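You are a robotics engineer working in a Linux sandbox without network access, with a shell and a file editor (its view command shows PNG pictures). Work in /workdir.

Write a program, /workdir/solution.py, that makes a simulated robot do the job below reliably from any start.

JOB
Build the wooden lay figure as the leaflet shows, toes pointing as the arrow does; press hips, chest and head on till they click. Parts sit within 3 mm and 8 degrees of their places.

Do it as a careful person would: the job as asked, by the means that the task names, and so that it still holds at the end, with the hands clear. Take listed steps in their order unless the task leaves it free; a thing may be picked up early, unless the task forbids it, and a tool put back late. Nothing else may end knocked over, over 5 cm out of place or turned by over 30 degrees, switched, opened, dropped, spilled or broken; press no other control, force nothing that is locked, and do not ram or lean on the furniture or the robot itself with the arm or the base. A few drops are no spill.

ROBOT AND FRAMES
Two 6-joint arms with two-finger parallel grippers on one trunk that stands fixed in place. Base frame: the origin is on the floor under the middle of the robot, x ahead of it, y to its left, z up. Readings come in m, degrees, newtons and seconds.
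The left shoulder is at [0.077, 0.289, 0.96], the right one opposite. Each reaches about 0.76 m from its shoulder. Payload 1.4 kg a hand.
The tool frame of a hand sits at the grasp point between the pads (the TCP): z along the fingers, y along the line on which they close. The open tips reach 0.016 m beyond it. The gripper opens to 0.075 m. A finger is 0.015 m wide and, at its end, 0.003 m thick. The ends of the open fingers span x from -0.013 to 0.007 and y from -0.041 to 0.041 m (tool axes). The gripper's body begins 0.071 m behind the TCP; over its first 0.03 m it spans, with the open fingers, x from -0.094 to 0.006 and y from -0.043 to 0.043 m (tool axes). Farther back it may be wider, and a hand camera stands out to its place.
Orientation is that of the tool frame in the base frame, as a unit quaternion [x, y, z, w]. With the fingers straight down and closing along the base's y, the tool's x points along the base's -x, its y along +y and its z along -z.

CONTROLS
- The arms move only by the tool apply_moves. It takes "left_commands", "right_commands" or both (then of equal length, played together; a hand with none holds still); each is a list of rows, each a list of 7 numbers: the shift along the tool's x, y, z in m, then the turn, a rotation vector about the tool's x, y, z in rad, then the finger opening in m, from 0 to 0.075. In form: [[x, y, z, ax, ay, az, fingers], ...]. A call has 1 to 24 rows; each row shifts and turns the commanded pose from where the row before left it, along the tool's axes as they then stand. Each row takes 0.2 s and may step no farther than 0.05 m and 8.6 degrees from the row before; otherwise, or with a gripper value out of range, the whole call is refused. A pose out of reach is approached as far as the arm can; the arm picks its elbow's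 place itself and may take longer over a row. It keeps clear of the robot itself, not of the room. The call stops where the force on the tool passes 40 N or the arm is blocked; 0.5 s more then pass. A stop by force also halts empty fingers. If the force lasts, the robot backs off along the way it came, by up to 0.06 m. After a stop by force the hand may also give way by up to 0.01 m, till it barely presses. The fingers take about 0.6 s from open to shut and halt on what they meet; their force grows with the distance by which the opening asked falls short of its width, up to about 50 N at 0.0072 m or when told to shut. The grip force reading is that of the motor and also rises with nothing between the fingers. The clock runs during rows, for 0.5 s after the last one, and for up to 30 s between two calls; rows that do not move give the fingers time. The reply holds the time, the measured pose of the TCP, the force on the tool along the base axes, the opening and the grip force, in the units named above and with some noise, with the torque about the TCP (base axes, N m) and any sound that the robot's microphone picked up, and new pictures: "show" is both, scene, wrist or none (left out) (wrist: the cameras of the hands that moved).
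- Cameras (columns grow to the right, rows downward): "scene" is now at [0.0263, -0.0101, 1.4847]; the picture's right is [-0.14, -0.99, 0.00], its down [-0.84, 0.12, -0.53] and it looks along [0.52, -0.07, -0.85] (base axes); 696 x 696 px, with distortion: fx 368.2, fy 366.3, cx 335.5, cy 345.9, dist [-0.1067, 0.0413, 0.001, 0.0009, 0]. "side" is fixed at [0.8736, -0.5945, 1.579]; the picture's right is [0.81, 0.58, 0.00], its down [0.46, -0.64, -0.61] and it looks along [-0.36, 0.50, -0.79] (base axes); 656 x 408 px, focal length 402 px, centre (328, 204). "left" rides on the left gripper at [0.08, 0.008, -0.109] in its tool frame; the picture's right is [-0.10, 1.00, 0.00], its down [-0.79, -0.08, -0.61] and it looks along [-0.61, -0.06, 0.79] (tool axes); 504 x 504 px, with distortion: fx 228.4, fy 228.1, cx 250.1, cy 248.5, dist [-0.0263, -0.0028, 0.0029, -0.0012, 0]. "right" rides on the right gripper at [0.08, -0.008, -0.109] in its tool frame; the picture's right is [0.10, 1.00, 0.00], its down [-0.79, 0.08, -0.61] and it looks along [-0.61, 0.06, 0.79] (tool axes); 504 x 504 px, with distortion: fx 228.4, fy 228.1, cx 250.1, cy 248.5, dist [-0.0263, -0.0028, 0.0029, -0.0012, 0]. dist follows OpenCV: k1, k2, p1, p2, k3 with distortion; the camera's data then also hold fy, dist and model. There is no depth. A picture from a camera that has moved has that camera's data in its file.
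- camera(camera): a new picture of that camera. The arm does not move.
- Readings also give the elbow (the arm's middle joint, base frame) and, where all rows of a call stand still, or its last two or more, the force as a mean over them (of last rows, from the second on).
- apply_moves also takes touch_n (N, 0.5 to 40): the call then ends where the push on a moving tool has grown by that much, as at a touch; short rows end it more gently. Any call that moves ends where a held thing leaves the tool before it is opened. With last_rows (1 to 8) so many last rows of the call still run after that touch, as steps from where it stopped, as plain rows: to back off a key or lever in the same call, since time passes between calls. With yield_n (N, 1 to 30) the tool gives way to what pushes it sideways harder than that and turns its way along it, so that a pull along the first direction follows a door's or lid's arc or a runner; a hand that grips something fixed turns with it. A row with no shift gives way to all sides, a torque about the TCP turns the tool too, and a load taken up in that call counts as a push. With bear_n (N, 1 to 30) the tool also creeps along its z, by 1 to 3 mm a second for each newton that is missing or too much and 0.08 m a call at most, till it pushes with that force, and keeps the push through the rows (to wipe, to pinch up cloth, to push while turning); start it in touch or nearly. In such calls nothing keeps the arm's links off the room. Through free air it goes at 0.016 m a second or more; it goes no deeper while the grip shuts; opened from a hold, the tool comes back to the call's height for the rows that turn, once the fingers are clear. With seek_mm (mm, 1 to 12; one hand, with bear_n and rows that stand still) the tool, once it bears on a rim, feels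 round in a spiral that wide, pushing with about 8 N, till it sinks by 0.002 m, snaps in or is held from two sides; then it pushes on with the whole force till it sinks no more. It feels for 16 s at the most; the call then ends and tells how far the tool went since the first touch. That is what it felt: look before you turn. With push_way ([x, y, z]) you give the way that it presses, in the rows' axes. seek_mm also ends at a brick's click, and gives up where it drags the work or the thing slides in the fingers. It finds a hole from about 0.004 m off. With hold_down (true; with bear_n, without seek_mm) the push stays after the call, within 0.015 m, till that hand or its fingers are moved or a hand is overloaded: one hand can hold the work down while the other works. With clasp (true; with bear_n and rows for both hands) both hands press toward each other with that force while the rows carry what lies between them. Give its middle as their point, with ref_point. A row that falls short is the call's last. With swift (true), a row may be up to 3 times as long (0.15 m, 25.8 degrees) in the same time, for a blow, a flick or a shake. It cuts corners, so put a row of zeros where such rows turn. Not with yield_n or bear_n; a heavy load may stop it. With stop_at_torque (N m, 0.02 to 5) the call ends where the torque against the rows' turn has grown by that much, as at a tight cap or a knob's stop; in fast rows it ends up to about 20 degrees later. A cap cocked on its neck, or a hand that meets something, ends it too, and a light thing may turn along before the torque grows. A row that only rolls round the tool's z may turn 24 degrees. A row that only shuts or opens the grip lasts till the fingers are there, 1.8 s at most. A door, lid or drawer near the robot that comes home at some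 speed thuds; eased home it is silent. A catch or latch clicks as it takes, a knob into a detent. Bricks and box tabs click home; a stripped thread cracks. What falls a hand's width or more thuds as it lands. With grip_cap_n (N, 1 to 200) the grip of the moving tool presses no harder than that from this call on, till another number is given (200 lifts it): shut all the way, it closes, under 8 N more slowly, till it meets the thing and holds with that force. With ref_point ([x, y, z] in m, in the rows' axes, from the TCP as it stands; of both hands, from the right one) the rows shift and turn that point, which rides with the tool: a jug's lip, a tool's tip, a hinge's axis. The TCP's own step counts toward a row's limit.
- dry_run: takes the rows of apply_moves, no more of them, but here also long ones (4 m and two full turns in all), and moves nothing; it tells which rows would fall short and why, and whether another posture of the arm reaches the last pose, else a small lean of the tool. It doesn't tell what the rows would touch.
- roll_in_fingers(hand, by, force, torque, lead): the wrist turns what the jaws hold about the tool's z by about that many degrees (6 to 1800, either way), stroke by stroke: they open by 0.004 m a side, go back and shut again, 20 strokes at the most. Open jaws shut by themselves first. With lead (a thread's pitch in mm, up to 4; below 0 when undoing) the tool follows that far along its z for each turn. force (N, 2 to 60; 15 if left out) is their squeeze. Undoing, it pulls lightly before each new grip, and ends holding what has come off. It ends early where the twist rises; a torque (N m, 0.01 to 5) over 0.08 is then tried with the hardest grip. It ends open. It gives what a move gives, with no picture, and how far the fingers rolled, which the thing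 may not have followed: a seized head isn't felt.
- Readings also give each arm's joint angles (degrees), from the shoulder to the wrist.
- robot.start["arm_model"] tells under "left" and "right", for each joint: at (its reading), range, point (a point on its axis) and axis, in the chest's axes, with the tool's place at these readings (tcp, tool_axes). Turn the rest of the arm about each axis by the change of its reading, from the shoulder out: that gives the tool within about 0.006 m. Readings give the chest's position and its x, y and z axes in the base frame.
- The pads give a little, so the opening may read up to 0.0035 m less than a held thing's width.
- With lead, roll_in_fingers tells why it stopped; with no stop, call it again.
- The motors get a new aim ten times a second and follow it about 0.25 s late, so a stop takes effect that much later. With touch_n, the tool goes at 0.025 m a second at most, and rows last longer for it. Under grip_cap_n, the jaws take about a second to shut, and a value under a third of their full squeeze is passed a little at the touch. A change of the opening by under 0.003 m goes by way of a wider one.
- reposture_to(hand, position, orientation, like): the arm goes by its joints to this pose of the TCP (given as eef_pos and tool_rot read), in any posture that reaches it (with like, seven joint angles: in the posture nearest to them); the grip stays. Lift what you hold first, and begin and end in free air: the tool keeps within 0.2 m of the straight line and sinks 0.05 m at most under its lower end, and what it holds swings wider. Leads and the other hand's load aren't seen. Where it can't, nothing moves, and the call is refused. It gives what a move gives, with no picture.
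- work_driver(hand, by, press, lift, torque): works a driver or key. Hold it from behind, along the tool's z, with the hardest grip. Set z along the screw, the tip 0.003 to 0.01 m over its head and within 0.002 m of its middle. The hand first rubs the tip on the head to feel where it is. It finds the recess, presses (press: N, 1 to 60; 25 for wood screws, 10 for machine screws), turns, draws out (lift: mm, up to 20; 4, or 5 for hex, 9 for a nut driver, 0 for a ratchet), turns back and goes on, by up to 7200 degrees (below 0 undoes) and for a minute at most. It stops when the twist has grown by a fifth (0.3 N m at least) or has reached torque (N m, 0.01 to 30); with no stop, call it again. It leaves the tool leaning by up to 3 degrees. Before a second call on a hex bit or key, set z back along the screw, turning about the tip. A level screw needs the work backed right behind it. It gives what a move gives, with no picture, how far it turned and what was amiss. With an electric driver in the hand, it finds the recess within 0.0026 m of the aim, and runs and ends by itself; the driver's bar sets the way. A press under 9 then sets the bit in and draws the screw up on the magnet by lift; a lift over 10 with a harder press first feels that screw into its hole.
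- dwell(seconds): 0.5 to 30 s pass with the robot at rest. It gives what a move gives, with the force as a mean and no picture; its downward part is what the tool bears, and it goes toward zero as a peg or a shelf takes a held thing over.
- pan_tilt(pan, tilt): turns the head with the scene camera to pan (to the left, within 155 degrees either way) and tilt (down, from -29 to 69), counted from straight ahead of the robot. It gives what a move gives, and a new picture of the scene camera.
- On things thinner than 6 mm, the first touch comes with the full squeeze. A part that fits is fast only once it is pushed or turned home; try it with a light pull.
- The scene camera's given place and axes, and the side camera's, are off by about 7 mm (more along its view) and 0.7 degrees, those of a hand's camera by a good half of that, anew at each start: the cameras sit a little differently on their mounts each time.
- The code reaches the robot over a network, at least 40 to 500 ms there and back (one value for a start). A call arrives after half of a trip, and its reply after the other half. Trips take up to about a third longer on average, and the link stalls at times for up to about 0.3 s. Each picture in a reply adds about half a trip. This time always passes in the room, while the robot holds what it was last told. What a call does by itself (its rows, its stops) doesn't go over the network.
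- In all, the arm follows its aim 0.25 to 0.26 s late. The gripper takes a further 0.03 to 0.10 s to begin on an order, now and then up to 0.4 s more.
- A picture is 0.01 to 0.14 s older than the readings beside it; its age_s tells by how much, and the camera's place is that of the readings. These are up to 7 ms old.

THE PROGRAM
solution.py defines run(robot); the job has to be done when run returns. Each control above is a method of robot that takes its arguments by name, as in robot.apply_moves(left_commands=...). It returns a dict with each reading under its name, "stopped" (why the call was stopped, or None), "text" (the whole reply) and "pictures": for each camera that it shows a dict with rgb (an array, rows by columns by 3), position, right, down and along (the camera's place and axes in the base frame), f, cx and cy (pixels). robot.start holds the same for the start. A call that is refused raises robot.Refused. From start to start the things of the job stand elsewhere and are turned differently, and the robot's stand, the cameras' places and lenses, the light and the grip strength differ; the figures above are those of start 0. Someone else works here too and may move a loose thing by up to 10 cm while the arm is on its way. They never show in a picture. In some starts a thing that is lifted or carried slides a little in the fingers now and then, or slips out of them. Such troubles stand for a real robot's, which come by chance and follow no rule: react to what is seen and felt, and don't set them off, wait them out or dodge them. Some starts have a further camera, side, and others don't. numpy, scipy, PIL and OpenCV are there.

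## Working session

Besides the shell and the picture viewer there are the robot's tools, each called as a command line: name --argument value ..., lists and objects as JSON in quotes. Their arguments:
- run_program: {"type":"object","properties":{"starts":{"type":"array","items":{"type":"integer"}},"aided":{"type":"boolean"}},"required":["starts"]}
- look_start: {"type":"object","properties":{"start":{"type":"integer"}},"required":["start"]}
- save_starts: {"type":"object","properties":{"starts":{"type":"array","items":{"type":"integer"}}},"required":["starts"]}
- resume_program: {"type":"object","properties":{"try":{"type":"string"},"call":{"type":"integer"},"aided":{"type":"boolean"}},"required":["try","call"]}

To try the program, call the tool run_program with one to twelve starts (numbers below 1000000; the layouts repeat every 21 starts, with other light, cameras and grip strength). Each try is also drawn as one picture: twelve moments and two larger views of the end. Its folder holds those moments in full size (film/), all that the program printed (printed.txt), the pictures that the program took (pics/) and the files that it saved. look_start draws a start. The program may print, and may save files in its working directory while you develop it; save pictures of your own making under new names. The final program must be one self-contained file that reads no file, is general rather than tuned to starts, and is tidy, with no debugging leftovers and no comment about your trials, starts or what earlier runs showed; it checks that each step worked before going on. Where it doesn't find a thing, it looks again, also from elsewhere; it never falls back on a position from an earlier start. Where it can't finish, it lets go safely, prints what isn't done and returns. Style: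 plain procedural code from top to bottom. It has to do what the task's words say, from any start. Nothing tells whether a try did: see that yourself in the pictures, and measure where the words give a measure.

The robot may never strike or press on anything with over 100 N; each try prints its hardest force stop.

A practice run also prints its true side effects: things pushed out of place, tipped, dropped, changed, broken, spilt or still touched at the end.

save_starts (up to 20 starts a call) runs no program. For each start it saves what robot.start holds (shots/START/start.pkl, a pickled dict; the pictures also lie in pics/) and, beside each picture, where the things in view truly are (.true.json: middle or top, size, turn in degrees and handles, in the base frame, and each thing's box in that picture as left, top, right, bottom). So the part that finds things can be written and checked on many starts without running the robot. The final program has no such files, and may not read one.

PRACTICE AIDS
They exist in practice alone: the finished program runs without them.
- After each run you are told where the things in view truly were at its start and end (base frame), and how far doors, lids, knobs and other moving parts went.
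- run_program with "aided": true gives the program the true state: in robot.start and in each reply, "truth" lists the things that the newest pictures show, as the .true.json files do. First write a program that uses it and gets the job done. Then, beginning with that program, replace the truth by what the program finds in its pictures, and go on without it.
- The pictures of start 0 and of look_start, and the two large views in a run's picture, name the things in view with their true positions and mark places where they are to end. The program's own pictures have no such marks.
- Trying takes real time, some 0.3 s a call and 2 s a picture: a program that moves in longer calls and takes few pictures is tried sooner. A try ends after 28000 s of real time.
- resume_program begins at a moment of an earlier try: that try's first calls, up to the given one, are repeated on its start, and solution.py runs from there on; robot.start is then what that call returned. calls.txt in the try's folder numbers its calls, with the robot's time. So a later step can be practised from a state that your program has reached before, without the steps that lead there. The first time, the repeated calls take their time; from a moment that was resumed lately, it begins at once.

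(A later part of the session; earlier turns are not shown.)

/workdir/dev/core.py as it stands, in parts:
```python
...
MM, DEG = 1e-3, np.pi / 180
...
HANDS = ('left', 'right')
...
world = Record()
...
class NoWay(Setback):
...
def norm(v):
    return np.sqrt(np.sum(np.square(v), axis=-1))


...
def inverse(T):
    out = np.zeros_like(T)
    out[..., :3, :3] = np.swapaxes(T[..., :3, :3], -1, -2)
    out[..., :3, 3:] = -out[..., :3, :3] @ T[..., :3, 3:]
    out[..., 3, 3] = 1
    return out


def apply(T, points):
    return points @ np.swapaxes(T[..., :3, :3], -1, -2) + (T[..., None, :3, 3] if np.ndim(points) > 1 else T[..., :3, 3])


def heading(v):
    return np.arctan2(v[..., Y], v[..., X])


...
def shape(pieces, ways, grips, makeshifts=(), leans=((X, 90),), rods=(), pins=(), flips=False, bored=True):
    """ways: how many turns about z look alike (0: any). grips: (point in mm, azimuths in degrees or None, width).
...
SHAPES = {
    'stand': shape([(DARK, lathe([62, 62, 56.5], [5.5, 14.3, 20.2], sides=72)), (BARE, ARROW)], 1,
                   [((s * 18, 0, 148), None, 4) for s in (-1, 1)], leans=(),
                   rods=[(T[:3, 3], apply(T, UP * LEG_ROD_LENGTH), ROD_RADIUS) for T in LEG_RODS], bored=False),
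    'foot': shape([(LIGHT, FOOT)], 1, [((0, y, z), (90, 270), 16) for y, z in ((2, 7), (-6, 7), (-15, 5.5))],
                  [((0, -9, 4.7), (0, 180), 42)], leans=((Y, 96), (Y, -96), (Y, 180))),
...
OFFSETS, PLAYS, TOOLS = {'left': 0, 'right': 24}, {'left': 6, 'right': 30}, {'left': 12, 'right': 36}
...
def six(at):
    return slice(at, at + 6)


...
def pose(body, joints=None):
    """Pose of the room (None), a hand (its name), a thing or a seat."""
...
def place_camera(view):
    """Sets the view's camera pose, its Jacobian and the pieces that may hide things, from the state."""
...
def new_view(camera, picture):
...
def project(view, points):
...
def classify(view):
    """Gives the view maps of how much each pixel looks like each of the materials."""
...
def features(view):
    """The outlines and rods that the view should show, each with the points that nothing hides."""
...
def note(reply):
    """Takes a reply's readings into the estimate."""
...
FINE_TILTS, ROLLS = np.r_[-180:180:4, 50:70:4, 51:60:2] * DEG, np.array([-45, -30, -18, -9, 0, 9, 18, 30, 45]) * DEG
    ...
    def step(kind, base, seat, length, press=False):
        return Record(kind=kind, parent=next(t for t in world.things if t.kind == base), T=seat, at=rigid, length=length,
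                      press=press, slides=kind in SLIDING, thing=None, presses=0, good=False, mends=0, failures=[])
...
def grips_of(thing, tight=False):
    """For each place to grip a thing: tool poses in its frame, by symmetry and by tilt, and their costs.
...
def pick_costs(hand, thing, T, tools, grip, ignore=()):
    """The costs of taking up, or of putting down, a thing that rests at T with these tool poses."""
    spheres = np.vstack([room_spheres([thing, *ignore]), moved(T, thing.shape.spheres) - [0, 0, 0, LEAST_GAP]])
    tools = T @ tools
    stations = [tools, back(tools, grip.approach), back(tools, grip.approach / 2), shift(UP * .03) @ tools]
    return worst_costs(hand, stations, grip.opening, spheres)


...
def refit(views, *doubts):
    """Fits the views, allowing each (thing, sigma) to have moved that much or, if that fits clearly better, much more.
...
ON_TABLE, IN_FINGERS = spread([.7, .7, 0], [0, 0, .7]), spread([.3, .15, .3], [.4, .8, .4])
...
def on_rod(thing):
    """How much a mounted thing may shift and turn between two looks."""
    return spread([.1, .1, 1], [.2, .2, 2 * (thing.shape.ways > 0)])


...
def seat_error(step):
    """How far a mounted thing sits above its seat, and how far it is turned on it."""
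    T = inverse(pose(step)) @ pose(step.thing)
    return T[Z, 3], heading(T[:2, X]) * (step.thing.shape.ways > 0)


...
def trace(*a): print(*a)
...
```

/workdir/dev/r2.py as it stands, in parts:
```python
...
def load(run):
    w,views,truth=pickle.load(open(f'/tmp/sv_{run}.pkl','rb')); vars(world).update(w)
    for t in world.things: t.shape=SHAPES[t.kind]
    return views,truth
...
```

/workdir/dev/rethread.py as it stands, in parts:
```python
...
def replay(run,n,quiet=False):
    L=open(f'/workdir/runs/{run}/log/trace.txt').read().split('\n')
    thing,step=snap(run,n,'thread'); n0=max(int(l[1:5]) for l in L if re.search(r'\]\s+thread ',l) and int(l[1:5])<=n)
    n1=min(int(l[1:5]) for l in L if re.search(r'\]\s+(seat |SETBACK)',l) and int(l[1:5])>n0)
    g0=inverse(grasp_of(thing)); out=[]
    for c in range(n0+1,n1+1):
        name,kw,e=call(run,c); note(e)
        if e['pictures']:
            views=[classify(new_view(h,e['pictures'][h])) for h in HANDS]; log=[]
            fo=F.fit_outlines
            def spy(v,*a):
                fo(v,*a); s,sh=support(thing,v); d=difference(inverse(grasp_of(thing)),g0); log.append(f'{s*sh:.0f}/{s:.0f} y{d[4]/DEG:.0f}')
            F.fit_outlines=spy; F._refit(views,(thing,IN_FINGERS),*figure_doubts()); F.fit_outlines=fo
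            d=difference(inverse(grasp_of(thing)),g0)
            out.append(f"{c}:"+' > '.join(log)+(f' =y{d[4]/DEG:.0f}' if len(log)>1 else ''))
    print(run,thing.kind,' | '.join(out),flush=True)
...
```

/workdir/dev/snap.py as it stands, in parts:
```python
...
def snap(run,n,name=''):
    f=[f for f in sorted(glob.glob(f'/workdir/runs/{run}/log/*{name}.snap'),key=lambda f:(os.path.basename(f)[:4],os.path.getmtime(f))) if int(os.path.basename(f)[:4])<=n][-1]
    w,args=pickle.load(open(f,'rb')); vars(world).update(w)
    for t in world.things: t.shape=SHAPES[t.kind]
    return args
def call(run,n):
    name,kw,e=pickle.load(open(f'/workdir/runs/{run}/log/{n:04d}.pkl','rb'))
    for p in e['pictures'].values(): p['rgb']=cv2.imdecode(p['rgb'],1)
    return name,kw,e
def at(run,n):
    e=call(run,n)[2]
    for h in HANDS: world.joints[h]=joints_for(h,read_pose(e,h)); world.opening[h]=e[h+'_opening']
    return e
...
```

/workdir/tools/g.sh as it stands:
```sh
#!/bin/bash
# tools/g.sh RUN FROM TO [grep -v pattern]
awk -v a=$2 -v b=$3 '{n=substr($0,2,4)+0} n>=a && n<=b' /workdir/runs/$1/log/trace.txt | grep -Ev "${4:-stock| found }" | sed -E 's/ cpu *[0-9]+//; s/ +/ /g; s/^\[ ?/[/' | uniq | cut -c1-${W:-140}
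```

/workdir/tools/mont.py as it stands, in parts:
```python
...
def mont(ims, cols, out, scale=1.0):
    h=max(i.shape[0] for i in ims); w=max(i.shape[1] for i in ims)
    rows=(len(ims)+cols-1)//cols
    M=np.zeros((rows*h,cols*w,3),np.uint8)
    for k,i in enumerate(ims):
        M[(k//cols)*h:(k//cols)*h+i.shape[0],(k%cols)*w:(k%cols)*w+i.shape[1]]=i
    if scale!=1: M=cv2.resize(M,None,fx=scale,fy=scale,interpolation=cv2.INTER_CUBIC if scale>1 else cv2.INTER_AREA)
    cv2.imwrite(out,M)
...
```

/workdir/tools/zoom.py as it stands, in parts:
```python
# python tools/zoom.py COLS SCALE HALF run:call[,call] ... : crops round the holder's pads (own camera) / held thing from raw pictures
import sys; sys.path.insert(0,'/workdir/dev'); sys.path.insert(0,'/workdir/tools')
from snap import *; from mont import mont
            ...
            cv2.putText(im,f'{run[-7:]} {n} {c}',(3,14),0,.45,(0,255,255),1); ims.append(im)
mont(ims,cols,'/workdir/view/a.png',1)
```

```bash
cd /workdir && cat src/30_arm.py src/60_space.py; grep -h "upper arm@\[0.7[5-9]" runs/0[23]*_start{16,37}/log/trace.txt | grep -v make_room | cut -c1-150 | head
```

```text
# ---------------------------------------------------------------------------------------------------- the arms

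SHOULDER = {h: np.array([.06, .3 * SIDE[h], .96]) for h in HANDS}
LINKS = [shift(0, 0, 0), shift(.02, 0, 0), shift(0, 0, .264), shift(-.06, 0, .2449), shift(0, 0, .074), shift(0, 0, 0)]
AXES = (Z, Y, Y, Y, X, Z)
TOOL = np.array([.0439, 0, .1663])
LOWEST, HIGHEST = np.array([-140, -85, 18, -88, -88, -118]) * DEG, np.array([140, 100, 170, 88, 88, 118]) * DEG
STIFFNESS = np.array([80., 80., 80., 10., 10., 10.])
LENS = {h: np.array([.08, .008 * SIDE[h], -.109]) for h in HANDS}
WIDEST = .075


def frames(hand, q):
    """Poses of the six joints and, last, of the tool."""
    T, out = shift(SHOULDER[hand]), []
    for j in range(6):
        T = T @ LINKS[j] @ turn(AXES[j], q[..., j])
        out.append(T)
    return np.stack(out + [T @ shift(TOOL)], -3)


def joint_twists(F):
    """For each joint, the velocity of the base frame's origin and the spin that it gives the tool."""
    spin = F[range(6), :3, AXES]
    return np.c_[np.cross(F[:6, :3, 3], spin), spin].T


def joints_for(hand, T):
    """Joint angles for tool poses; where the arm is too short, it is stretched beyond its limit."""
    wrist = T[..., :3, 3] - T[..., :3, :3] @ TOOL - SHOULDER[hand]
    swing = heading(wrist)
    M = turn(Z, -swing) @ T
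    pitch = wrap(np.arctan2(M[..., 0, 2], M[..., 2, 2]) - np.pi / 2) + np.pi / 2
    upper, fore, bend = LINKS[2][Z, 3], norm(LINKS[3][:3, 3]), np.arctan2(-LINKS[3][X, 3], LINKS[3][Z, 3])
    r = norm(wrist[..., :2]) - LINKS[1][X, 3] - LINKS[4][Z, 3] * np.sin(pitch)
    z = wrist[..., Z] - LINKS[4][Z, 3] * np.cos(pitch)
    cosine = (r * r + z * z - upper ** 2 - fore ** 2) / (2 * upper * fore)
    elbow = np.arccos(np.clip(cosine, -1, 1))
    lift = np.arctan2(r, z) - np.arctan2(fore * np.sin(elbow), upper + fore * np.cos(elbow))
    return np.stack([swing, lift, elbow + bend, pitch - lift - elbow - bend, -np.arcsin(np.clip(M[..., 1, 2], -1, 1)),
                     np.arctan2(M[..., 1, 0], M[..., 1, 1])], -1)


def aimed(azimuth, tilt):
    """Tool orientation with the fingers tilted from straight down toward an azimuth, closing horizontally."""
    return turn(Z, azimuth) @ turn(Y, np.pi - tilt)


def slab(*sections, bevels=SIX_SIDES):
    """A convex piece from sections (z, x from, x to, y from, y to) in mm; returns its corners and planes."""
    corners = np.array([(x, y, z) for z, x0, x1, y0, y1 in sections for x in (x0, x1) for y in (y0, y1)]) * MM
    return corners, facets(corners, bevels)


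FINGER = [slab((16, -5.5, 5.5, 0, 3), (2, -17, 6, 0, 5.5), bevels=unit(grid([-1, 0, 1], [-1, 0, 1], [.45, 1.3]))),
          slab((2, -17, 6, 0, 5.5), (-42, -53, 6, 0, 24)),
          slab((-42, -53, 6, 0, 24), (-64, -76, 7, 0, 28), (-72, -90, 7, 0, 28))]
HAND_BODY = [slab((-66, -94, 7, -48, 48), (-102, -94, 7, -48, 48)), slab((-100, -76, -12, -32, 32), (-200, -76, -12, -32, 32))]
CAMERA = {h: [slab(*[(z, x0, x1, 8 * SIDE[h] - 14, 8 * SIDE[h] + 14) for z, x0, x1 in
                     ((-100, 84, 88), (-116, 64, 101), (-123, 66, 104), (-139, 80, 84))]),
              slab((-104, 0, 75, -10, 10), (-128, 0, 85, -10, 10))] for h in HANDS}


def hand_pieces(hand, opening, camera=True):
    """The convex pieces (corners, planes) of a gripper in its tool frame."""
    pieces = []
    for s in (-1, 1):
        for corners, planes in FINGER:
            planes = planes * [1, s, 1, 1]
            planes[:, 3] -= planes[:, Y] * s * opening / 2
            pieces.append((corners * [1, s, 1] + [0, s * opening / 2, 0], planes))
    return pieces + HAND_BODY + (CAMERA[hand] if camera else [])


ARM_PIECES = [(1, slab((-40, -42, 42, -50, 50), (300, -42, 42, -50, 50))),
              (2, slab((-40, -60, 40, -42, 42), (30, -100, 40, -42, 42), (280, -95, -25, -42, 42))),
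              (3, slab((-35, -42, 42, -45, 45), (112, -42, 42, -45, 45))),
              (3, slab(*[(z, -95, -35, -y, y) for z, y in ((35, 15), (58, 31), (87, 31), (105, 13))]))]


def arm_spheres(hand, F, opening):
    """An arm with the joint poses F as coarse spheres, from the fingers back to the shoulder."""
    side = [[(-.001, s * opening / 2, .008, .01), (-.009, s * (opening / 2 + .006), -.012, .017),
             (-.018, s * (opening / 2 + .01), -.04, .03), (-.016, s * .035, -.078, .035), (-.07, s * .035, -.078, .035)]
            for s in (-1, 1)]
    local = [(6, np.vstack(side)), (6, chain(LENS[hand] + [.007, 0, -.01], (0, 0, -.11), .022, .03)),
             (6, chain((-.044, 0, -.1), (-.044, 0, -.16), .04, .04)), (3, np.array([(0, 0, .074, .055), (-.065, 0, .07, .044), (0, 0, 0, .055)])),
             (2, chain((-.06, 0, .245), (-.03, 0, .02), .055, .05)), (1, chain((0, 0, .264), (0, 0, 0), .06, .06))]
    return np.concatenate([moved(F[..., i, :, :], spheres) for i, spheres in local], -2)


# ---------------------------------------------------------------------------------------------------- free space

PEGS = np.array([(x, y, 3, 3) for x, y in [(-95, 340), (-175, 340), (-95, 210), (-175, 210), (-167, -332)]
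                 + [(-67, -140 - 50 * i) for i in range(6)]]) * MM
LEAFLET_RIM = np.vstack([chain(LEAFLET[0][a], LEAFLET[0][b], .006, .012) for a, b in ((0, 4), (4, 5), (5, 1))])
BEAM, POST = slab((740, -200, 165, -415, 415), (905, -200, 165, -415, 415)), slab((900, -60, 60, -60, 60), (1550, -60, 60, -60, 60))
BEAM_RIM = chain((.157, -.22, .897), (.157, .22, .897), .011, .015)
ARM_GAP, TRAVEL_GAP, LEAST_GAP = .025, .02, .003
ATTEMPTS = [(TRAVEL_GAP, .2, 0, 9), (TRAVEL_GAP, .15, 25, .2), (.015, .1, 40, .22), (.01, .03, 60, .25), (.006, 0, 90, .3)]
HOME = {h: joints_for(h, shift(SHOULDER[h]) @ turn(Z, SIDE[h] * 35 * DEG) @ shift(.25, 0, .14) @ aimed(0, 45 * DEG)) for h in HANDS}


def room_spheres(ignore=()):
    return np.vstack([present_spheres(ignore), BEAM_RIM, moved(pose(world.mat), np.r_[PEGS, LEAFLET_RIM])])


def arm_at(hand, q, opening):
    """An arm at one or more postures, as spheres that include the gap that the other arm has to keep."""
    return arm_spheres(hand, true_frames(hand, q), opening).reshape(-1, 4) + [0, 0, 0, ARM_GAP]


def strain(hand, q):
    """A cost that grows near the joints' limits and is infinite beyond them."""
    q = q - world.x[six(OFFSETS[hand])]
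    spare = np.minimum(q - LOWEST, HIGHEST - q)
    cost = np.exp(-spare / (np.array([8, 8, 14, 6, 10, 10]) * DEG)).sum(-1) * 2 + .25 * (q[..., 4] ** 2 + .3 * q[..., 5] ** 2)
    return np.where((spare > 0).all(-1), cost, np.inf)


def outside(piece, points):
    planes = piece[1].astype(np.float32)
    return (planes[:, :3] @ points.reshape(-1, 3).T.astype(np.float32) + planes[:, 3:]).max(0).reshape(points.shape[:-1])


def table_gap(points):
    """How far points lie from the leaflet and the robot's beam, and above the table and any lost thing that may stand on it."""
    unseen = max([0] + [t.shape.spheres[:, Z].max() for t in lost()])
    return np.min([points[..., Z] - level(points) - unseen, outside(BEAM, points),
                   outside(LEAFLET, apply(inverse(pose(world.mat)), points))], axis=0)


def clearance(hand, q, opening, spheres, load=NOTHING):
    """For each posture, the smallest gap of the arm and its load to the room and to the spheres."""
    if len(q) > 300:
        return np.concatenate([clearance(hand, some, opening, spheres, load) for some in np.array_split(q, 2)])
    F = true_frames(hand, q)
    cargo = moved(F[:, -1], load)
    coarse = np.concatenate([arm_spheres(hand, F, opening)[:, :-8], cargo], 1)
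    gap = (norm(coarse[..., :3] - SHOULDER[hand]) - coarse[..., 3]).min(1) - .08
    for piece, leeway in (POST, 0), (BEAM, .015):
        gap = np.minimum(gap, (outside(piece, coarse[..., :3]) - coarse[..., 3]).min(1) + leeway)
    gap = np.minimum(gap, (table_gap(cargo[..., :3]) - cargo[..., 3]).min(1, initial=.05))
    for link, pieces in [(6, hand_pieces(hand, opening))] + [(i, [piece]) for i, piece in ARM_PIECES]:
        corners = np.vstack([c for c, _ in pieces])
        allowance = np.select([corners[:, Z] > 0, corners[:, X] < -.08], [3.5, -12], -4) * MM if link == 6 else (link == 1) - 4 * MM
        gap = np.minimum(gap, (table_gap(apply(F[:, link], corners)) + allowance).min(1))
        corners = np.r_[corners, load[:, :3]] if link == 6 else corners
        middle, half = (corners.max(0) + corners.min(0)) / 2, np.ptp(corners, axis=0) / 2
        centres = apply(F[:, link], middle)
        squares = np.square(centres).sum(1)[:, None] - 2 * centres @ spheres[:, :3].T + np.square(spheres[:, :3]).sum(1)
        n, m = np.nonzero(squares < np.square(norm(half) + spheres[:, 3] + .03))
        local = np.einsum('ni,nij->nj', spheres[m, :3] - F[n, link, :3, 3], F[n, link, :3, :3])
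        near = (abs(local - middle) - half).max(1, initial=-1) < spheres[m, 3] + .04
        n, local, radii = n[near], local[near], spheres[m[near], 3]
        gaps = [(planes[:, :3] @ local.T + planes[:, 3:]).max(0) for _, planes in pieces]
        gaps += [norm(local - s[:3]) - s[3] for s in load if link == 6]
        np.minimum.at(gap, n, np.min(gaps, axis=0) - radii)
    return gap


def sweep_length(a, b):
    """Roughly how far the farthest part of an arm travels between postures."""
    return norm((a - b) * [.55, .55, .45, .25, .19, .13])


def by_ways(hand, ends, count):
    """Postures that a way between two others may pass through: some regular ones and so many at random."""
    tools = true_frames(hand, ends)[:, -1]
    inward = unit((SHOULDER[hand] - tools[:, :3, 3]) * [1, 1, 0])
    poses = [shift(UP * up + inward * back) @ tools @ shift(0, 0, -out)
             for up, back, out in grid([0, .05, .12, .2], [0, .1, .2], [0, .06])[1:]]
    poses += [shift(SHOULDER[hand]) @ turn(Z, swing * DEG) @ shift(r, 0, z) @ aimed(0, 45 * DEG)[None]
              for swing, r, z in grid(np.arange(-75, 76, 15), [.26, .38], [-.03, .08, .2])]
    steps = (world.random.normal(size=(count, 6)) + np.r_[UP, 0, 0, 0]) * spread(90, 20) * np.linspace(.2, 1, count)[:, None]
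    poses += [[nudged(tool, step) for tool in tools] for step in steps]
    vias = np.vstack([solve(hand, np.vstack(poses)), HOME[hand]])
    return vias[np.isfinite(strain(hand, vias))]


def shortest_way(lengths, passable):
    """The shortest way from node 0 to node 1, trying out only the edges that it would use; None if there is none."""
    checked = set()
    for _ in range(300):
        total, before = dijkstra(lengths, indices=0, return_predecessors=True)
        if not np.isfinite(total[1]):
            break
        path = [1]
        while path[0]:
            path.insert(0, before[path[0]])
        for a, b in [edge for edge in zip(path, path[1:]) if edge not in checked]:
            if not passable(a, b):
                lengths[a, b] = lengths[b, a] = np.inf
                break
            checked.add((a, b))
        else:
            return path[1:]


def route(hand, goal, opening):
    """Postures by which the arm reaches the goal, as clear of everything as may be."""
    thing, other = held(hand), OTHER[hand]
    load = moved(inverse(pose(hand)) @ pose(thing), thing.shape.spheres) if thing else NOTHING
    spheres = np.vstack([room_spheres([thing]), arm_at(other, true_joints(other), world.opening[other])])
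    ends = np.array([true_joints(hand), goal])
    end_gaps = clearance(hand, ends, opening, spheres, load)

    def clear(q):
        wanted = np.minimum((end_gaps + growth * sweep_length(q[:, None], ends)).min(1) - 2 * MM, gap)
        return clearance(hand, q, opening, spheres, load) > wanted

    def passable(a, b):
        return clear(np.linspace(nodes[a], nodes[b], int(sweep_length(nodes[a], nodes[b]) / .012) + 2)).all()
    for gap, growth, count, longest in ATTEMPTS:
        vias = by_ways(hand, ends, count)
        nodes = np.r_[ends, vias[clear(vias)]]
        off_mat = ~on_mat(true_frames(hand, nodes)[:, -1, :3, 3]) * (.3 if thing else 0)
        lengths = sweep_length(nodes[:, None], nodes)
        path = shortest_way(np.where(lengths < longest, lengths + .05 + off_mat + off_mat[:, None], np.inf), passable)
        if path:
            return nodes[path]
    raise NoWay(f'the {hand} arm has no free way')
[  40    100s cpu  24]   stand@[0.444, 0.005, 0.739] lean0 hips@[0.603, -0.111, 0.739] lean0 waist@[0.508, -0.154, 0.739] lean0 chest@[0.721, 0.016, 0
[  40    102s cpu  31]   stand@[0.445, 0.01, 0.739] lean0 hips@[0.603, -0.104, 0.739] lean0 waist@[0.508, -0.15, 0.739] lean0 chest@[0.721, 0.023, 0.7
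[ 624   1515s cpu 195]     pick upper arm@[0.772, -0.096, 0.739] lean0 right cost 8.0 tilt 64 REST
[ 638   1552s cpu 196]     put_down upper arm@[0.778, -0.097, 0.764] lean5 
```

```bash
cd /workdir && grep -l "pick upper arm@\[0.77" runs/*/log/trace.txt; cat > /tmp/far.py <<'E'
import sys; sys.path.insert(0,'/workdir/dev')
from snap import *
run,n=sys.argv[1],int(sys.argv[2])
thing,move=snap(run,n,'pick'); at(run,n)
print(thing.kind,pose(thing)[:3,3],move.cost,'offsets',world.x[six(OFFSETS[move.hand])]/DEG)
h=inverse(move.hold); print('grip pt in tool',[apply(h,np.array(p)*MM)*1e3 for p,_,_ in thing.shape.grips],'roll',np.degrees(np.arcsin(move.hold[2,1])))
for hand in HANDS:
  for g in grips_of(thing,True):
    c=pick_costs(hand,thing,pose(thing),g.holds,g).min(0)
    A=len(c)//(len(ROLLS)*len(FINE_TILTS)*4)
    c=c.reshape(A,len(ROLLS),len(FINE_TILTS),4)
    if np.isfinite(c).any(): print(hand,g.index,g.width,'rows roll',ROLLS/DEG,'\n',c.min((0,2)).T)
E
cd /tmp/rp && python /tmp/far.py 034_start58 853
```

```text
runs/032_start37/log/trace.txt
runs/034_start58/log/trace.txt
upper arm [ 0.77 -0.1   0.74] 7.749714397423957 offsets [ 1.62 -0.55  0.84 -2.55  1.63 -1.72]
grip pt in tool [array([15.15,  9.25, 17.52]), array([ 1.,  0., 10.])] roll -29.999999999999996
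right 1 0.014 rows roll [-45. -30. -18.  -9.   0.   9.  18.  30.  45.] 
 [[ inf  inf  inf  inf  inf  inf  inf  inf  inf]
 [ inf 2.9   inf  inf  inf  inf  inf 3.88  inf]
 [ inf 2.28 3.6   inf  inf  inf  inf 2.8   inf]
 [1.96 1.54 2.09  inf 3.38  inf 3.25 1.83 1.96]]
```

```bash
cd /workdir && cat > /tmp/tight.py <<'E'
import sys,re; sys.path.insert(0,'/workdir/dev')
from snap import *
for f in sorted(sum([glob.glob(f'/workdir/runs/{p}*/log/*_pick.snap') for p in sys.argv[1:]],[])):
    run=f.split('/')[-3]; n=int(os.path.basename(f)[:4])
    w,(thing,move)=pickle.load(open(f,'rb'))
    if move.approach>.04: continue
    vars(world).update(w)
    h=inverse(move.hold); T=pose(thing)@move.hold
    pts=[apply(h,np.array(p)*MM)*1e3 for p,_,_ in SHAPES[thing.kind].grips]; p=min(pts,key=lambda p:abs(p[1])+abs(p[0]))
    L=open(f'/workdir/runs/{run}/log/trace.txt').read().split('\n'); i=[k for k,l in enumerate(L) if l.startswith(f'[{n:4d}') and 'pick' in l][0]
    end=[re.sub(r'\s+',' ',l[24:])[:70] for l in L[i+1:i+12] if 'SETBACK' in l or 'put_down' in l or ' open ' in l][:2]
    print(run,n,thing.kind,pose(thing)[:2,3],'lean',round(np.degrees(np.arccos(pose(thing)[2,2]))),'pad',p,'roll',round(np.degrees(np.arcsin(T[2,1]))),'tilt',round(np.degrees(np.arccos(-T[2,2]))),end)
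E
cd /tmp/rp && python /tmp/tight.py 03 02
```

```text
Traceback (most recent call last):
  File "/tmp/tight.py", line 6, in <module>
    if move.approach>.04: continue
       ^^^^^^^^^^^^^
AttributeError: 'types.SimpleNamespace' object has no attribute 'approach'
```

```bash
cd /tmp/rp && sed -i "s/if move.approach>.04/if getattr(move,'approach',1)>.04/" /tmp/tight.py && python /tmp/tight.py 03 02; python /tmp/hy.py 034
```

```text
032_start21 195 forearm [ 0.69 -0.26] lean 0 pad [0. 0. 7.] roll 0 tilt 48 [' fit r forearm 14/0.93 open 12.5', ' put_down forearm@[0.691, -0.257, 0.76] lean6 ']
032_start23 168 foot [0.47 0.25] lean 95 pad [ 4.69  2.3  11.19] roll -6 tilt 34 [' fit l foot 47/1.00 open 40.6', ' put_down foot@[0.471, 0.25, 0.771] lean94 ']
032_start37 189 thigh [0.23 0.08] lean 0 pad [ 0. -0.  7.] roll 0 tilt 12 [' fit l thigh 35/1.00 open 20.7', ' put_down thigh@[0.225, 0.077, 0.765] lean1 ']
032_start37 207 thigh [0.3  0.03] lean 0 pad [ 0. -0.  7.] roll 0 tilt 4 [' fit l thigh 39/0.95 open 21.0', ' put_down thigh@[0.298, 0.031, 0.764] lean1 ']
032_start37 224 foot [0.19 0.11] lean 0 pad [ 2.  -0.  12.5] roll 0 tilt 36 [' fit l foot 35/0.83 open 16.5', ' put_down foot@[0.195, 0.111, 0.769] lean3 ']
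032_start37 624 upper arm [ 0.77 -0.1 ] lean 0 pad [ 1.  0. 10.] roll -30 tilt 64 [' fit r upper arm 60/0.92 open 13.3', ' put_down upper arm@[0.778, -0.097, 0.764] lean5 ']
032_start40 440 chest [ 0.7  -0.17] lean 0 pad [ 1.  0. 10.] roll 0 tilt 40 [' fit r chest 61/1.00 open 3.5', ' put_down chest@[0.696, -0.174, 0.766] lean1 ']
034_start58 116 foot [0.2  0.11] lean 0 pad [-3.52  0.   13.76] roll 9 tilt 22 [' fit l foot 28/0.96 open 15.2', ' put_down foot@[0.198, 0.109, 0.768] lean4 ']
034_start58 747 head [ 0.8 -0.2] lean 0 pad [ 2.  -0.  12.5] roll -45 tilt 69 [' fit r head 64/0.98 open 28.0', ' put_down head@[0.806, -0.195, 0.76] lean2 ']
034_start58 853 upper arm [ 0.77 -0.1 ] lean 0 pad [ 1.  0. 10.] roll -30 tilt 66 [' SETBACK the fingers did not shut on the upper arm', ' SETBACK the fingers did not shut on the upper arm']
034_start42 831 r tilt 52 op 13.2 survey 1.9 tool-true 32.2 inhand 30.0 rest
034_start42 855 r tilt 38 op 11.7 tool-rest 0.2 inhand 0.0 ['-0.4', '2.74']
034_start42 893 r tilt 52 op 15.3 survey 0.2 tool-true 60.3 inhand 60.0 rest
034_start42 919 l tilt 38 op 12.1 tool-rest 0.3 inhand 0.0 ['-0.58', '1.01']
034_start43 825 r tilt 30 op 12.2 survey -2.0 tool-true -1.4 inhand -0.0 ['-0.45', '1.7']
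034_start43 872 r tilt 49 op 15.9 survey -5.8 tool-true -65.0 inhand -60.0 rest
034_start43 897 l tilt 38 op 12.3 tool-rest -0.2 inhand -0.0 ['0.59', '-1.93']
034_start44 800 r tilt 22 op 11.5 survey -0.3 tool-true -0.9 inhand -0.0 ['-0.36', '-1.38']
034_start44 833 r tilt 0 op 16.4 survey 3.0 tool-true 77.8 inhand 75.0 rest
034_start44 857 l tilt 38 op 12.0 tool-rest 0.9 inhand -0.0 ['-2.72']
034_start50 876 r tilt 38 op 11.8 survey -0.2 tool-true 0.5 inhand 0.0 ['-0.65', '0.08']
034_start50 925 r tilt 0 op 15.8 survey 4.4 tool-true -56.1 inhand -60.0 rest
034_start50 949 l tilt 52 op 16.2 tool-rest 74.2 inhand 75.0 ['1.79', '5.05']
034_start52 791 r tilt 38 op 11.6 survey -2.0 tool-true -1.9 inhand -0.0 ['-0.14', '6.95']
034_start52 862 r tilt 15 op 16.2 survey -3.1 tool-true 71.8 inhand 75.0 rest
034_start52 888 l tilt 38 op 12.0 tool-rest -0.1 inhand -0.0 ['0.8', '4.28']
034_start53 669 r tilt 30 op 12.3 survey -0.6 tool-true -0.1 inhand -0.0 ['-0.31', '3.83']
034_start53 702 r tilt 0 op 16.1 survey 1.4 tool-true 76.3 inhand 75.0 rest
034_start53 725 l tilt 38 op 12.0 tool-rest -0.2 inhand -0.0 ['-0.25', '-1.42']
034_start54 654 r tilt 38 op 12.1 survey -0.2 tool-true 0.1 inhand -0.0 ['0.14', '1.72']
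034_start54 690 r tilt 49 op 13.1 survey -0.8 tool-true -31.1 inhand -30.0 rest
034_start54 716 l tilt 38 op 11.9 tool-rest 0.2 inhand -0.0 ['-0.18', '-2.52']
034_start55 722 r tilt 38 op 11.7 survey 0.8 tool-true 0.5 inhand -0.0 ['-1.97', '2.21']
034_start55 759 r tilt 49 op 13.4 survey 2.0 tool-true 31.9 inhand 30.0 rest
034_start55 784 l tilt 30 op 11.5 tool-rest 0.3 inhand 0.0 ['2.59', '-1.04']
034_start56 785 r tilt 30 op 12.2 survey 0.6 tool-true 0.3 inhand -0.0 ['-0.24', '2.02']
034_start56 818 r tilt 22 op 15.6 survey -1.0 tool-true 58.7 inhand 60.0 rest
034_start56 840 l tilt 38 op 11.9 tool-rest -0.6 inhand -0.0 ['-0.24', '-1.47']
034_start60 151 r tilt 8 op 15.5 survey -2.9 tool-true 57.0 inhand 60.0 rest
034_start60 772 r tilt 30 op 12.0 tool-rest 0.4 inhand 0.0 ['-0.97', '2.36']
034_start60 809 r tilt 45 op 16.9 survey -1.7 tool-true 88.3 inhand 90.0 rest
034_start60 833 l tilt 30 op 11.8 tool-rest -0.0 inhand 0.0 ['1.68', '-3.26']
034_start61 1005 l tilt 49 op 12.6 survey -2.0 tool-true -2.6 inhand -0.0 ['0.8', '9.2']
034_start61 1083 r tilt 45 op 12.3 survey -0.4 tool-true -0.1 inhand 0.0 ['-0.29', '1.24']
```

```bash
cd /workdir && W=150 tools/g.sh 034_start56 840 900; W=150 tools/g.sh 034_start52 815 960 | grep -E "seated|mend|inspect|pick|SETB|heard"; W=150 tools/g.sh 034_start61 1005 1150 | grep -E "seated|mend|inspect|pick|SETB|heard"
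```

```text
[840 1871s] fit r hand 35/1.00
[840 1871s] fit r hand 46/0.89
[840 1871s] pick hand@[0.361, -0.218, 0.739] lean0 left cost 1.6 tilt 38
[844 1884s] fit l hand 35/0.89
[847 1890s] fit l hand 43/0.74
[848 1893s] miss [-2.52 -0.32 -0.84]
[849 1895s] miss [0.85 0.46 0.96]
[853 1902s] fit l hand 14/0.93 open 11.9
[853 1902s] thread hand@[0.36, -0.218, 0.76] lean1 hand seat [0.413, 0.068, 1.052]
[856 1912s] fit l+r hand 26/0.77 stand 17/1.00 hips 314/0.97 chest 269/0.97 head 39/0.95 open 11.9
[860 1920s] fit l+r hand 28/0.71 stand 16/1.00 hips 319/0.98 chest 266/0.98 head 41/0.93 open 12.3
[861 1923s] aim [ 0.07 -0.11 2.89] [-0. 0. 0.]
[862 1925s] lower [ 7.95 -0.67 -0.52 9.4 ] [0.7, 0.1, 0.1]
[863 1927s] lower [ 2. -0.58 -0.09 2.78] [1.1, 0.4, 1.3]
[864 1928s] fit l+r hand 24/0.79 stand 16/1.00 hips 327/0.98 chest 266/0.97 head 41/1.00 open 12.3
[864 1928s] mouth [-0.81 -0.35 -7.04]
[864 1928s] seat hand@[0.413, 0.07, 1.056] lean28 hand seat [0.413, 0.069, 1.052] 
[865 1931s] lower [ 0. -0.71 -0.53 0.5 ] [1.1, 0.2, 1.1]
[868 1936s] fit l+r hand 46/0.89 stand 16/1.00 hips 357/0.96 chest 292/0.96 head 42/0.98
[868 1936s] seated hand [-0.65 -0.24]
[868 1936s] inspect hand seat [0.413, 0.069, 1.052]
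[873 1953s] fit l+r hand 55/1.00 stand 0/0.00
[876 1961s] fit l+r hand 60/1.00 stand 0/0.00
[876 1961s] seated hand [-1.17 -1.47]
[876 1961s] inspect foot seat [0.416, -0.022, 0.759]
[882 1985s] fit l+r foot 48/0.88 stand 117/0.95
[882 1985s] seated foot [-0.03 -0.94]
[882 1985s] inspect foot seat [0.414, 0.014, 0.759]
[888 2008s] fit l+r foot 50/0.80 stand 121/0.85
[888 2008s] seated foot [ 0.07 -0.21]
[891 2022s] end; real 2177 MB 269
[820 2014s] seated hand [-0.62 -0.14]
[820 2014s] inspect hand seat [0.419, -0.074, 1.052]
[828 2038s] seated hand [-1.08 6.95]
[828 2038s] mend hand seat [0.42, -0.074, 1.052]
[838 2063s] ['heard: pop'] None
[842 2073s] seated hand [-0.76 10.06]
[850 2091s] ['heard: snap'] None
[854 2100s] inspect hand seat [0.417, -0.075, 1.052]
[862 2126s] seated hand [-1.31 1.77]
[862 2126s] pick hand@[0.481, -0.505, 0.731] lean0 right cost 4.9 tilt 15 REST
[888 2194s] pick hand@[0.401, -0.197, 0.739] lean0 left cost 1.7 tilt 38
[919 2272s] seated hand [-1.1 0.8]
[919 2272s] inspect hand seat [0.415, 0.072, 1.052]
[927 2299s] seated hand [-1.76 4.28]
[927 2299s] inspect foot seat [0.415, 0.017, 0.759]
[933 2324s] seated foot [-0.99 3.17]
[933 2324s] inspect foot seat [0.416, -0.019, 0.759]
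[940 2355s] seated foot [-0.41 -1.29]
[940 2355s] inspect hand seat [0.414, 0.073, 1.052]
[949 2385s] seated hand [-1.79 6.1 ]
[949 2385s] inspect hand seat [0.419, -0.075, 1.052]
[957 2410s] seated hand [-1.69 0.1 ]
[1005 2226s] pick hand@[0.491, -0.197, 0.739] lean0 left cost 2.2 tilt 49
[1034 2294s] ['heard: pop'] None
[1037 2301s] seated hand [-0.49 0.8 ]
[1046 2322s] ['heard: snap'] None
[1050 2331s] inspect hand seat [0.454, 0.072, 1.052]
[1057 2350s] seated hand [-1.39 9.2 ]
[1057 2350s] mend hand seat [0.454, 0.071, 1.052]
[1071 2380s] seated hand [-1.05 0.31]
[1071 2380s] inspect hand seat [0.454, 0.071, 1.052]
[1078 2399s] seated hand [-1.25 2.7 ]
[1083 2412s] pick hand@[0.549, -0.345, 0.739] lean0 right cost 3.2 tilt 45
[1109 2465s] seated hand [-0.89 -0.29]
[1109 2465s] inspect hand seat [0.46, -0.075, 1.052]
[1117 2490s] seated hand [-1.19 1.24]
[1117 2490s] inspect foot seat [0.455, 0.017, 0.759]
[1122 2508s] seated foot [-0.72 0.25]
[1122 2508s] inspect foot seat [0.455, -0.021, 0.759]
[1128 2532s] seated foot [-0.23 0.11]
[1128 2532s] inspect hand seat [0.453, 0.072, 1.052]
[1136 2555s] seated hand [-1.52 5.6 ]
[1136 2555s] inspect hand seat [0.459, -0.076, 1.052]
[1144 2576s] seated hand [-1.34 0.81]
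```

```bash
cd /tmp/rp && cat > /tmp/zh.py <<'E'
# crops round the mounted hand in inspect views: python /tmp/zh.py run:snapcall:call,call ...
import sys; sys.path.insert(0,'/workdir/dev'); sys.path.insert(0,'/workdir/tools')
from snap import *; from mont import mont
ims=[]; half=34; k=6
for a in sys.argv[1:]:
    run,s,calls=a.split(':'); step,=snap(run,int(s),'inspect'); thing=step.thing
    last=int(s)
    for n in map(int,calls.split(',')):
        for c in range(last+1,n+1): e=note(call(run,c)[2])
        last=n
        views=[classify(new_view(c,p)) for c,p in e['pictures'].items()]
        refit(views,(thing,on_rod(thing)*(2 if n==int(calls.split(',')[0]) else .5)),(world.stand,ON_TABLE)); print(run,n,np.array(seat_error(step))*[1e3,1/DEG])
        for v in views:
            place_camera(v); mid=apply(pose(thing),thing.shape.middle); px=np.round(project(v,mid[None])[0][0]).astype(int)
            d=(inverse(pose(step))@v.T)[:3,3]-thing.shape.middle
            im=np.pad(v.rgb,((half,half),(half,half),(0,0)))[px[1]:px[1]+2*half,px[0]:px[0]+2*half,::-1]
            im=cv2.resize((255*(im/255.)**.7).astype(np.uint8),None,fx=k,fy=k,interpolation=cv2.INTER_CUBIC)
            for f in features(v):
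                for p in (f.pixels-px+half+.5)*k-.5: cv2.circle(im,(int(p[0]*16),int(p[1]*16)),16,(0,255,0),-1,cv2.LINE_AA,4)
            im=im[::-1,::-1].copy(); cv2.putText(im,f'{run[-7:]} {n} {v.camera} d{norm(d)*1e3:.0f} pol{np.degrees(np.arccos(d[2]/norm(d))):.0f} az{heading(d)/DEG:.0f}',(3,14),0,.5,(0,255,255),1); ims.append(im)
mont(ims,4,'/workdir/view/a.png',1)
E
OMP_NUM_THREADS=1 python /tmp/zh.py 034_start56:868:873,876 034_start52:940:946,949 034_start61:1128:1133,1136 2>&1 | tail -20; grep -E "fit l\+r hand" /workdir/runs/034_start52/log/trace.txt | tail -4;  grep -E "fit l\+r hand" /workdir/runs/034_start61/log/trace.txt | tail -4
```

```text
[   0   1953s cpu   1]   fit r+l hand 55/1.00 stand 0/0.00
034_start56 873 [-1.48 -0.32]
[   0   1961s cpu   2]   fit r+l hand 60/1.00 stand 0/0.00
034_start56 876 [-1.17 -1.47]
[   0   2379s cpu   3]   fit r+l hand 53/1.00 stand 0/0.00
034_start52 946 [-1.33  4.91]
[   0   2385s cpu   3]   fit r+l hand 50/0.86 stand 18/1.00
034_start52 949 [-1.79  6.1 ]
[   0   2551s cpu   3]   fit r+l hand 56/1.00 stand 0/0.00
034_start61 1133 [-1.4   5.56]
[   0   2555s cpu   4]   fit r+l hand 52/0.88 stand 11/1.00
034_start61 1136 [-1.52  5.6 ]
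[ 946   2379s cpu 225]     fit l+r hand 53/1.00 stand 0/0.00
[ 949   2385s cpu 226]     fit l+r hand 50/0.86 stand 18/1.00
[ 954   2402s cpu 226]     fit l+r hand 56/1.00 stand 0/0.00
[ 957   2410s cpu 227]     fit l+r hand 40/0.95 stand 24/1.00
[1133   2551s cpu 212]     fit l+r hand 56/1.00 stand 0/0.00
[1136   2555s cpu 212]     fit l+r hand 52/0.88 stand 11/1.00
[1141   2571s cpu 213]     fit l+r hand 55/1.00 stand 0/0.00
[1144   2576s cpu 214]     fit l+r hand 54/1.00 stand 17/1.00
```

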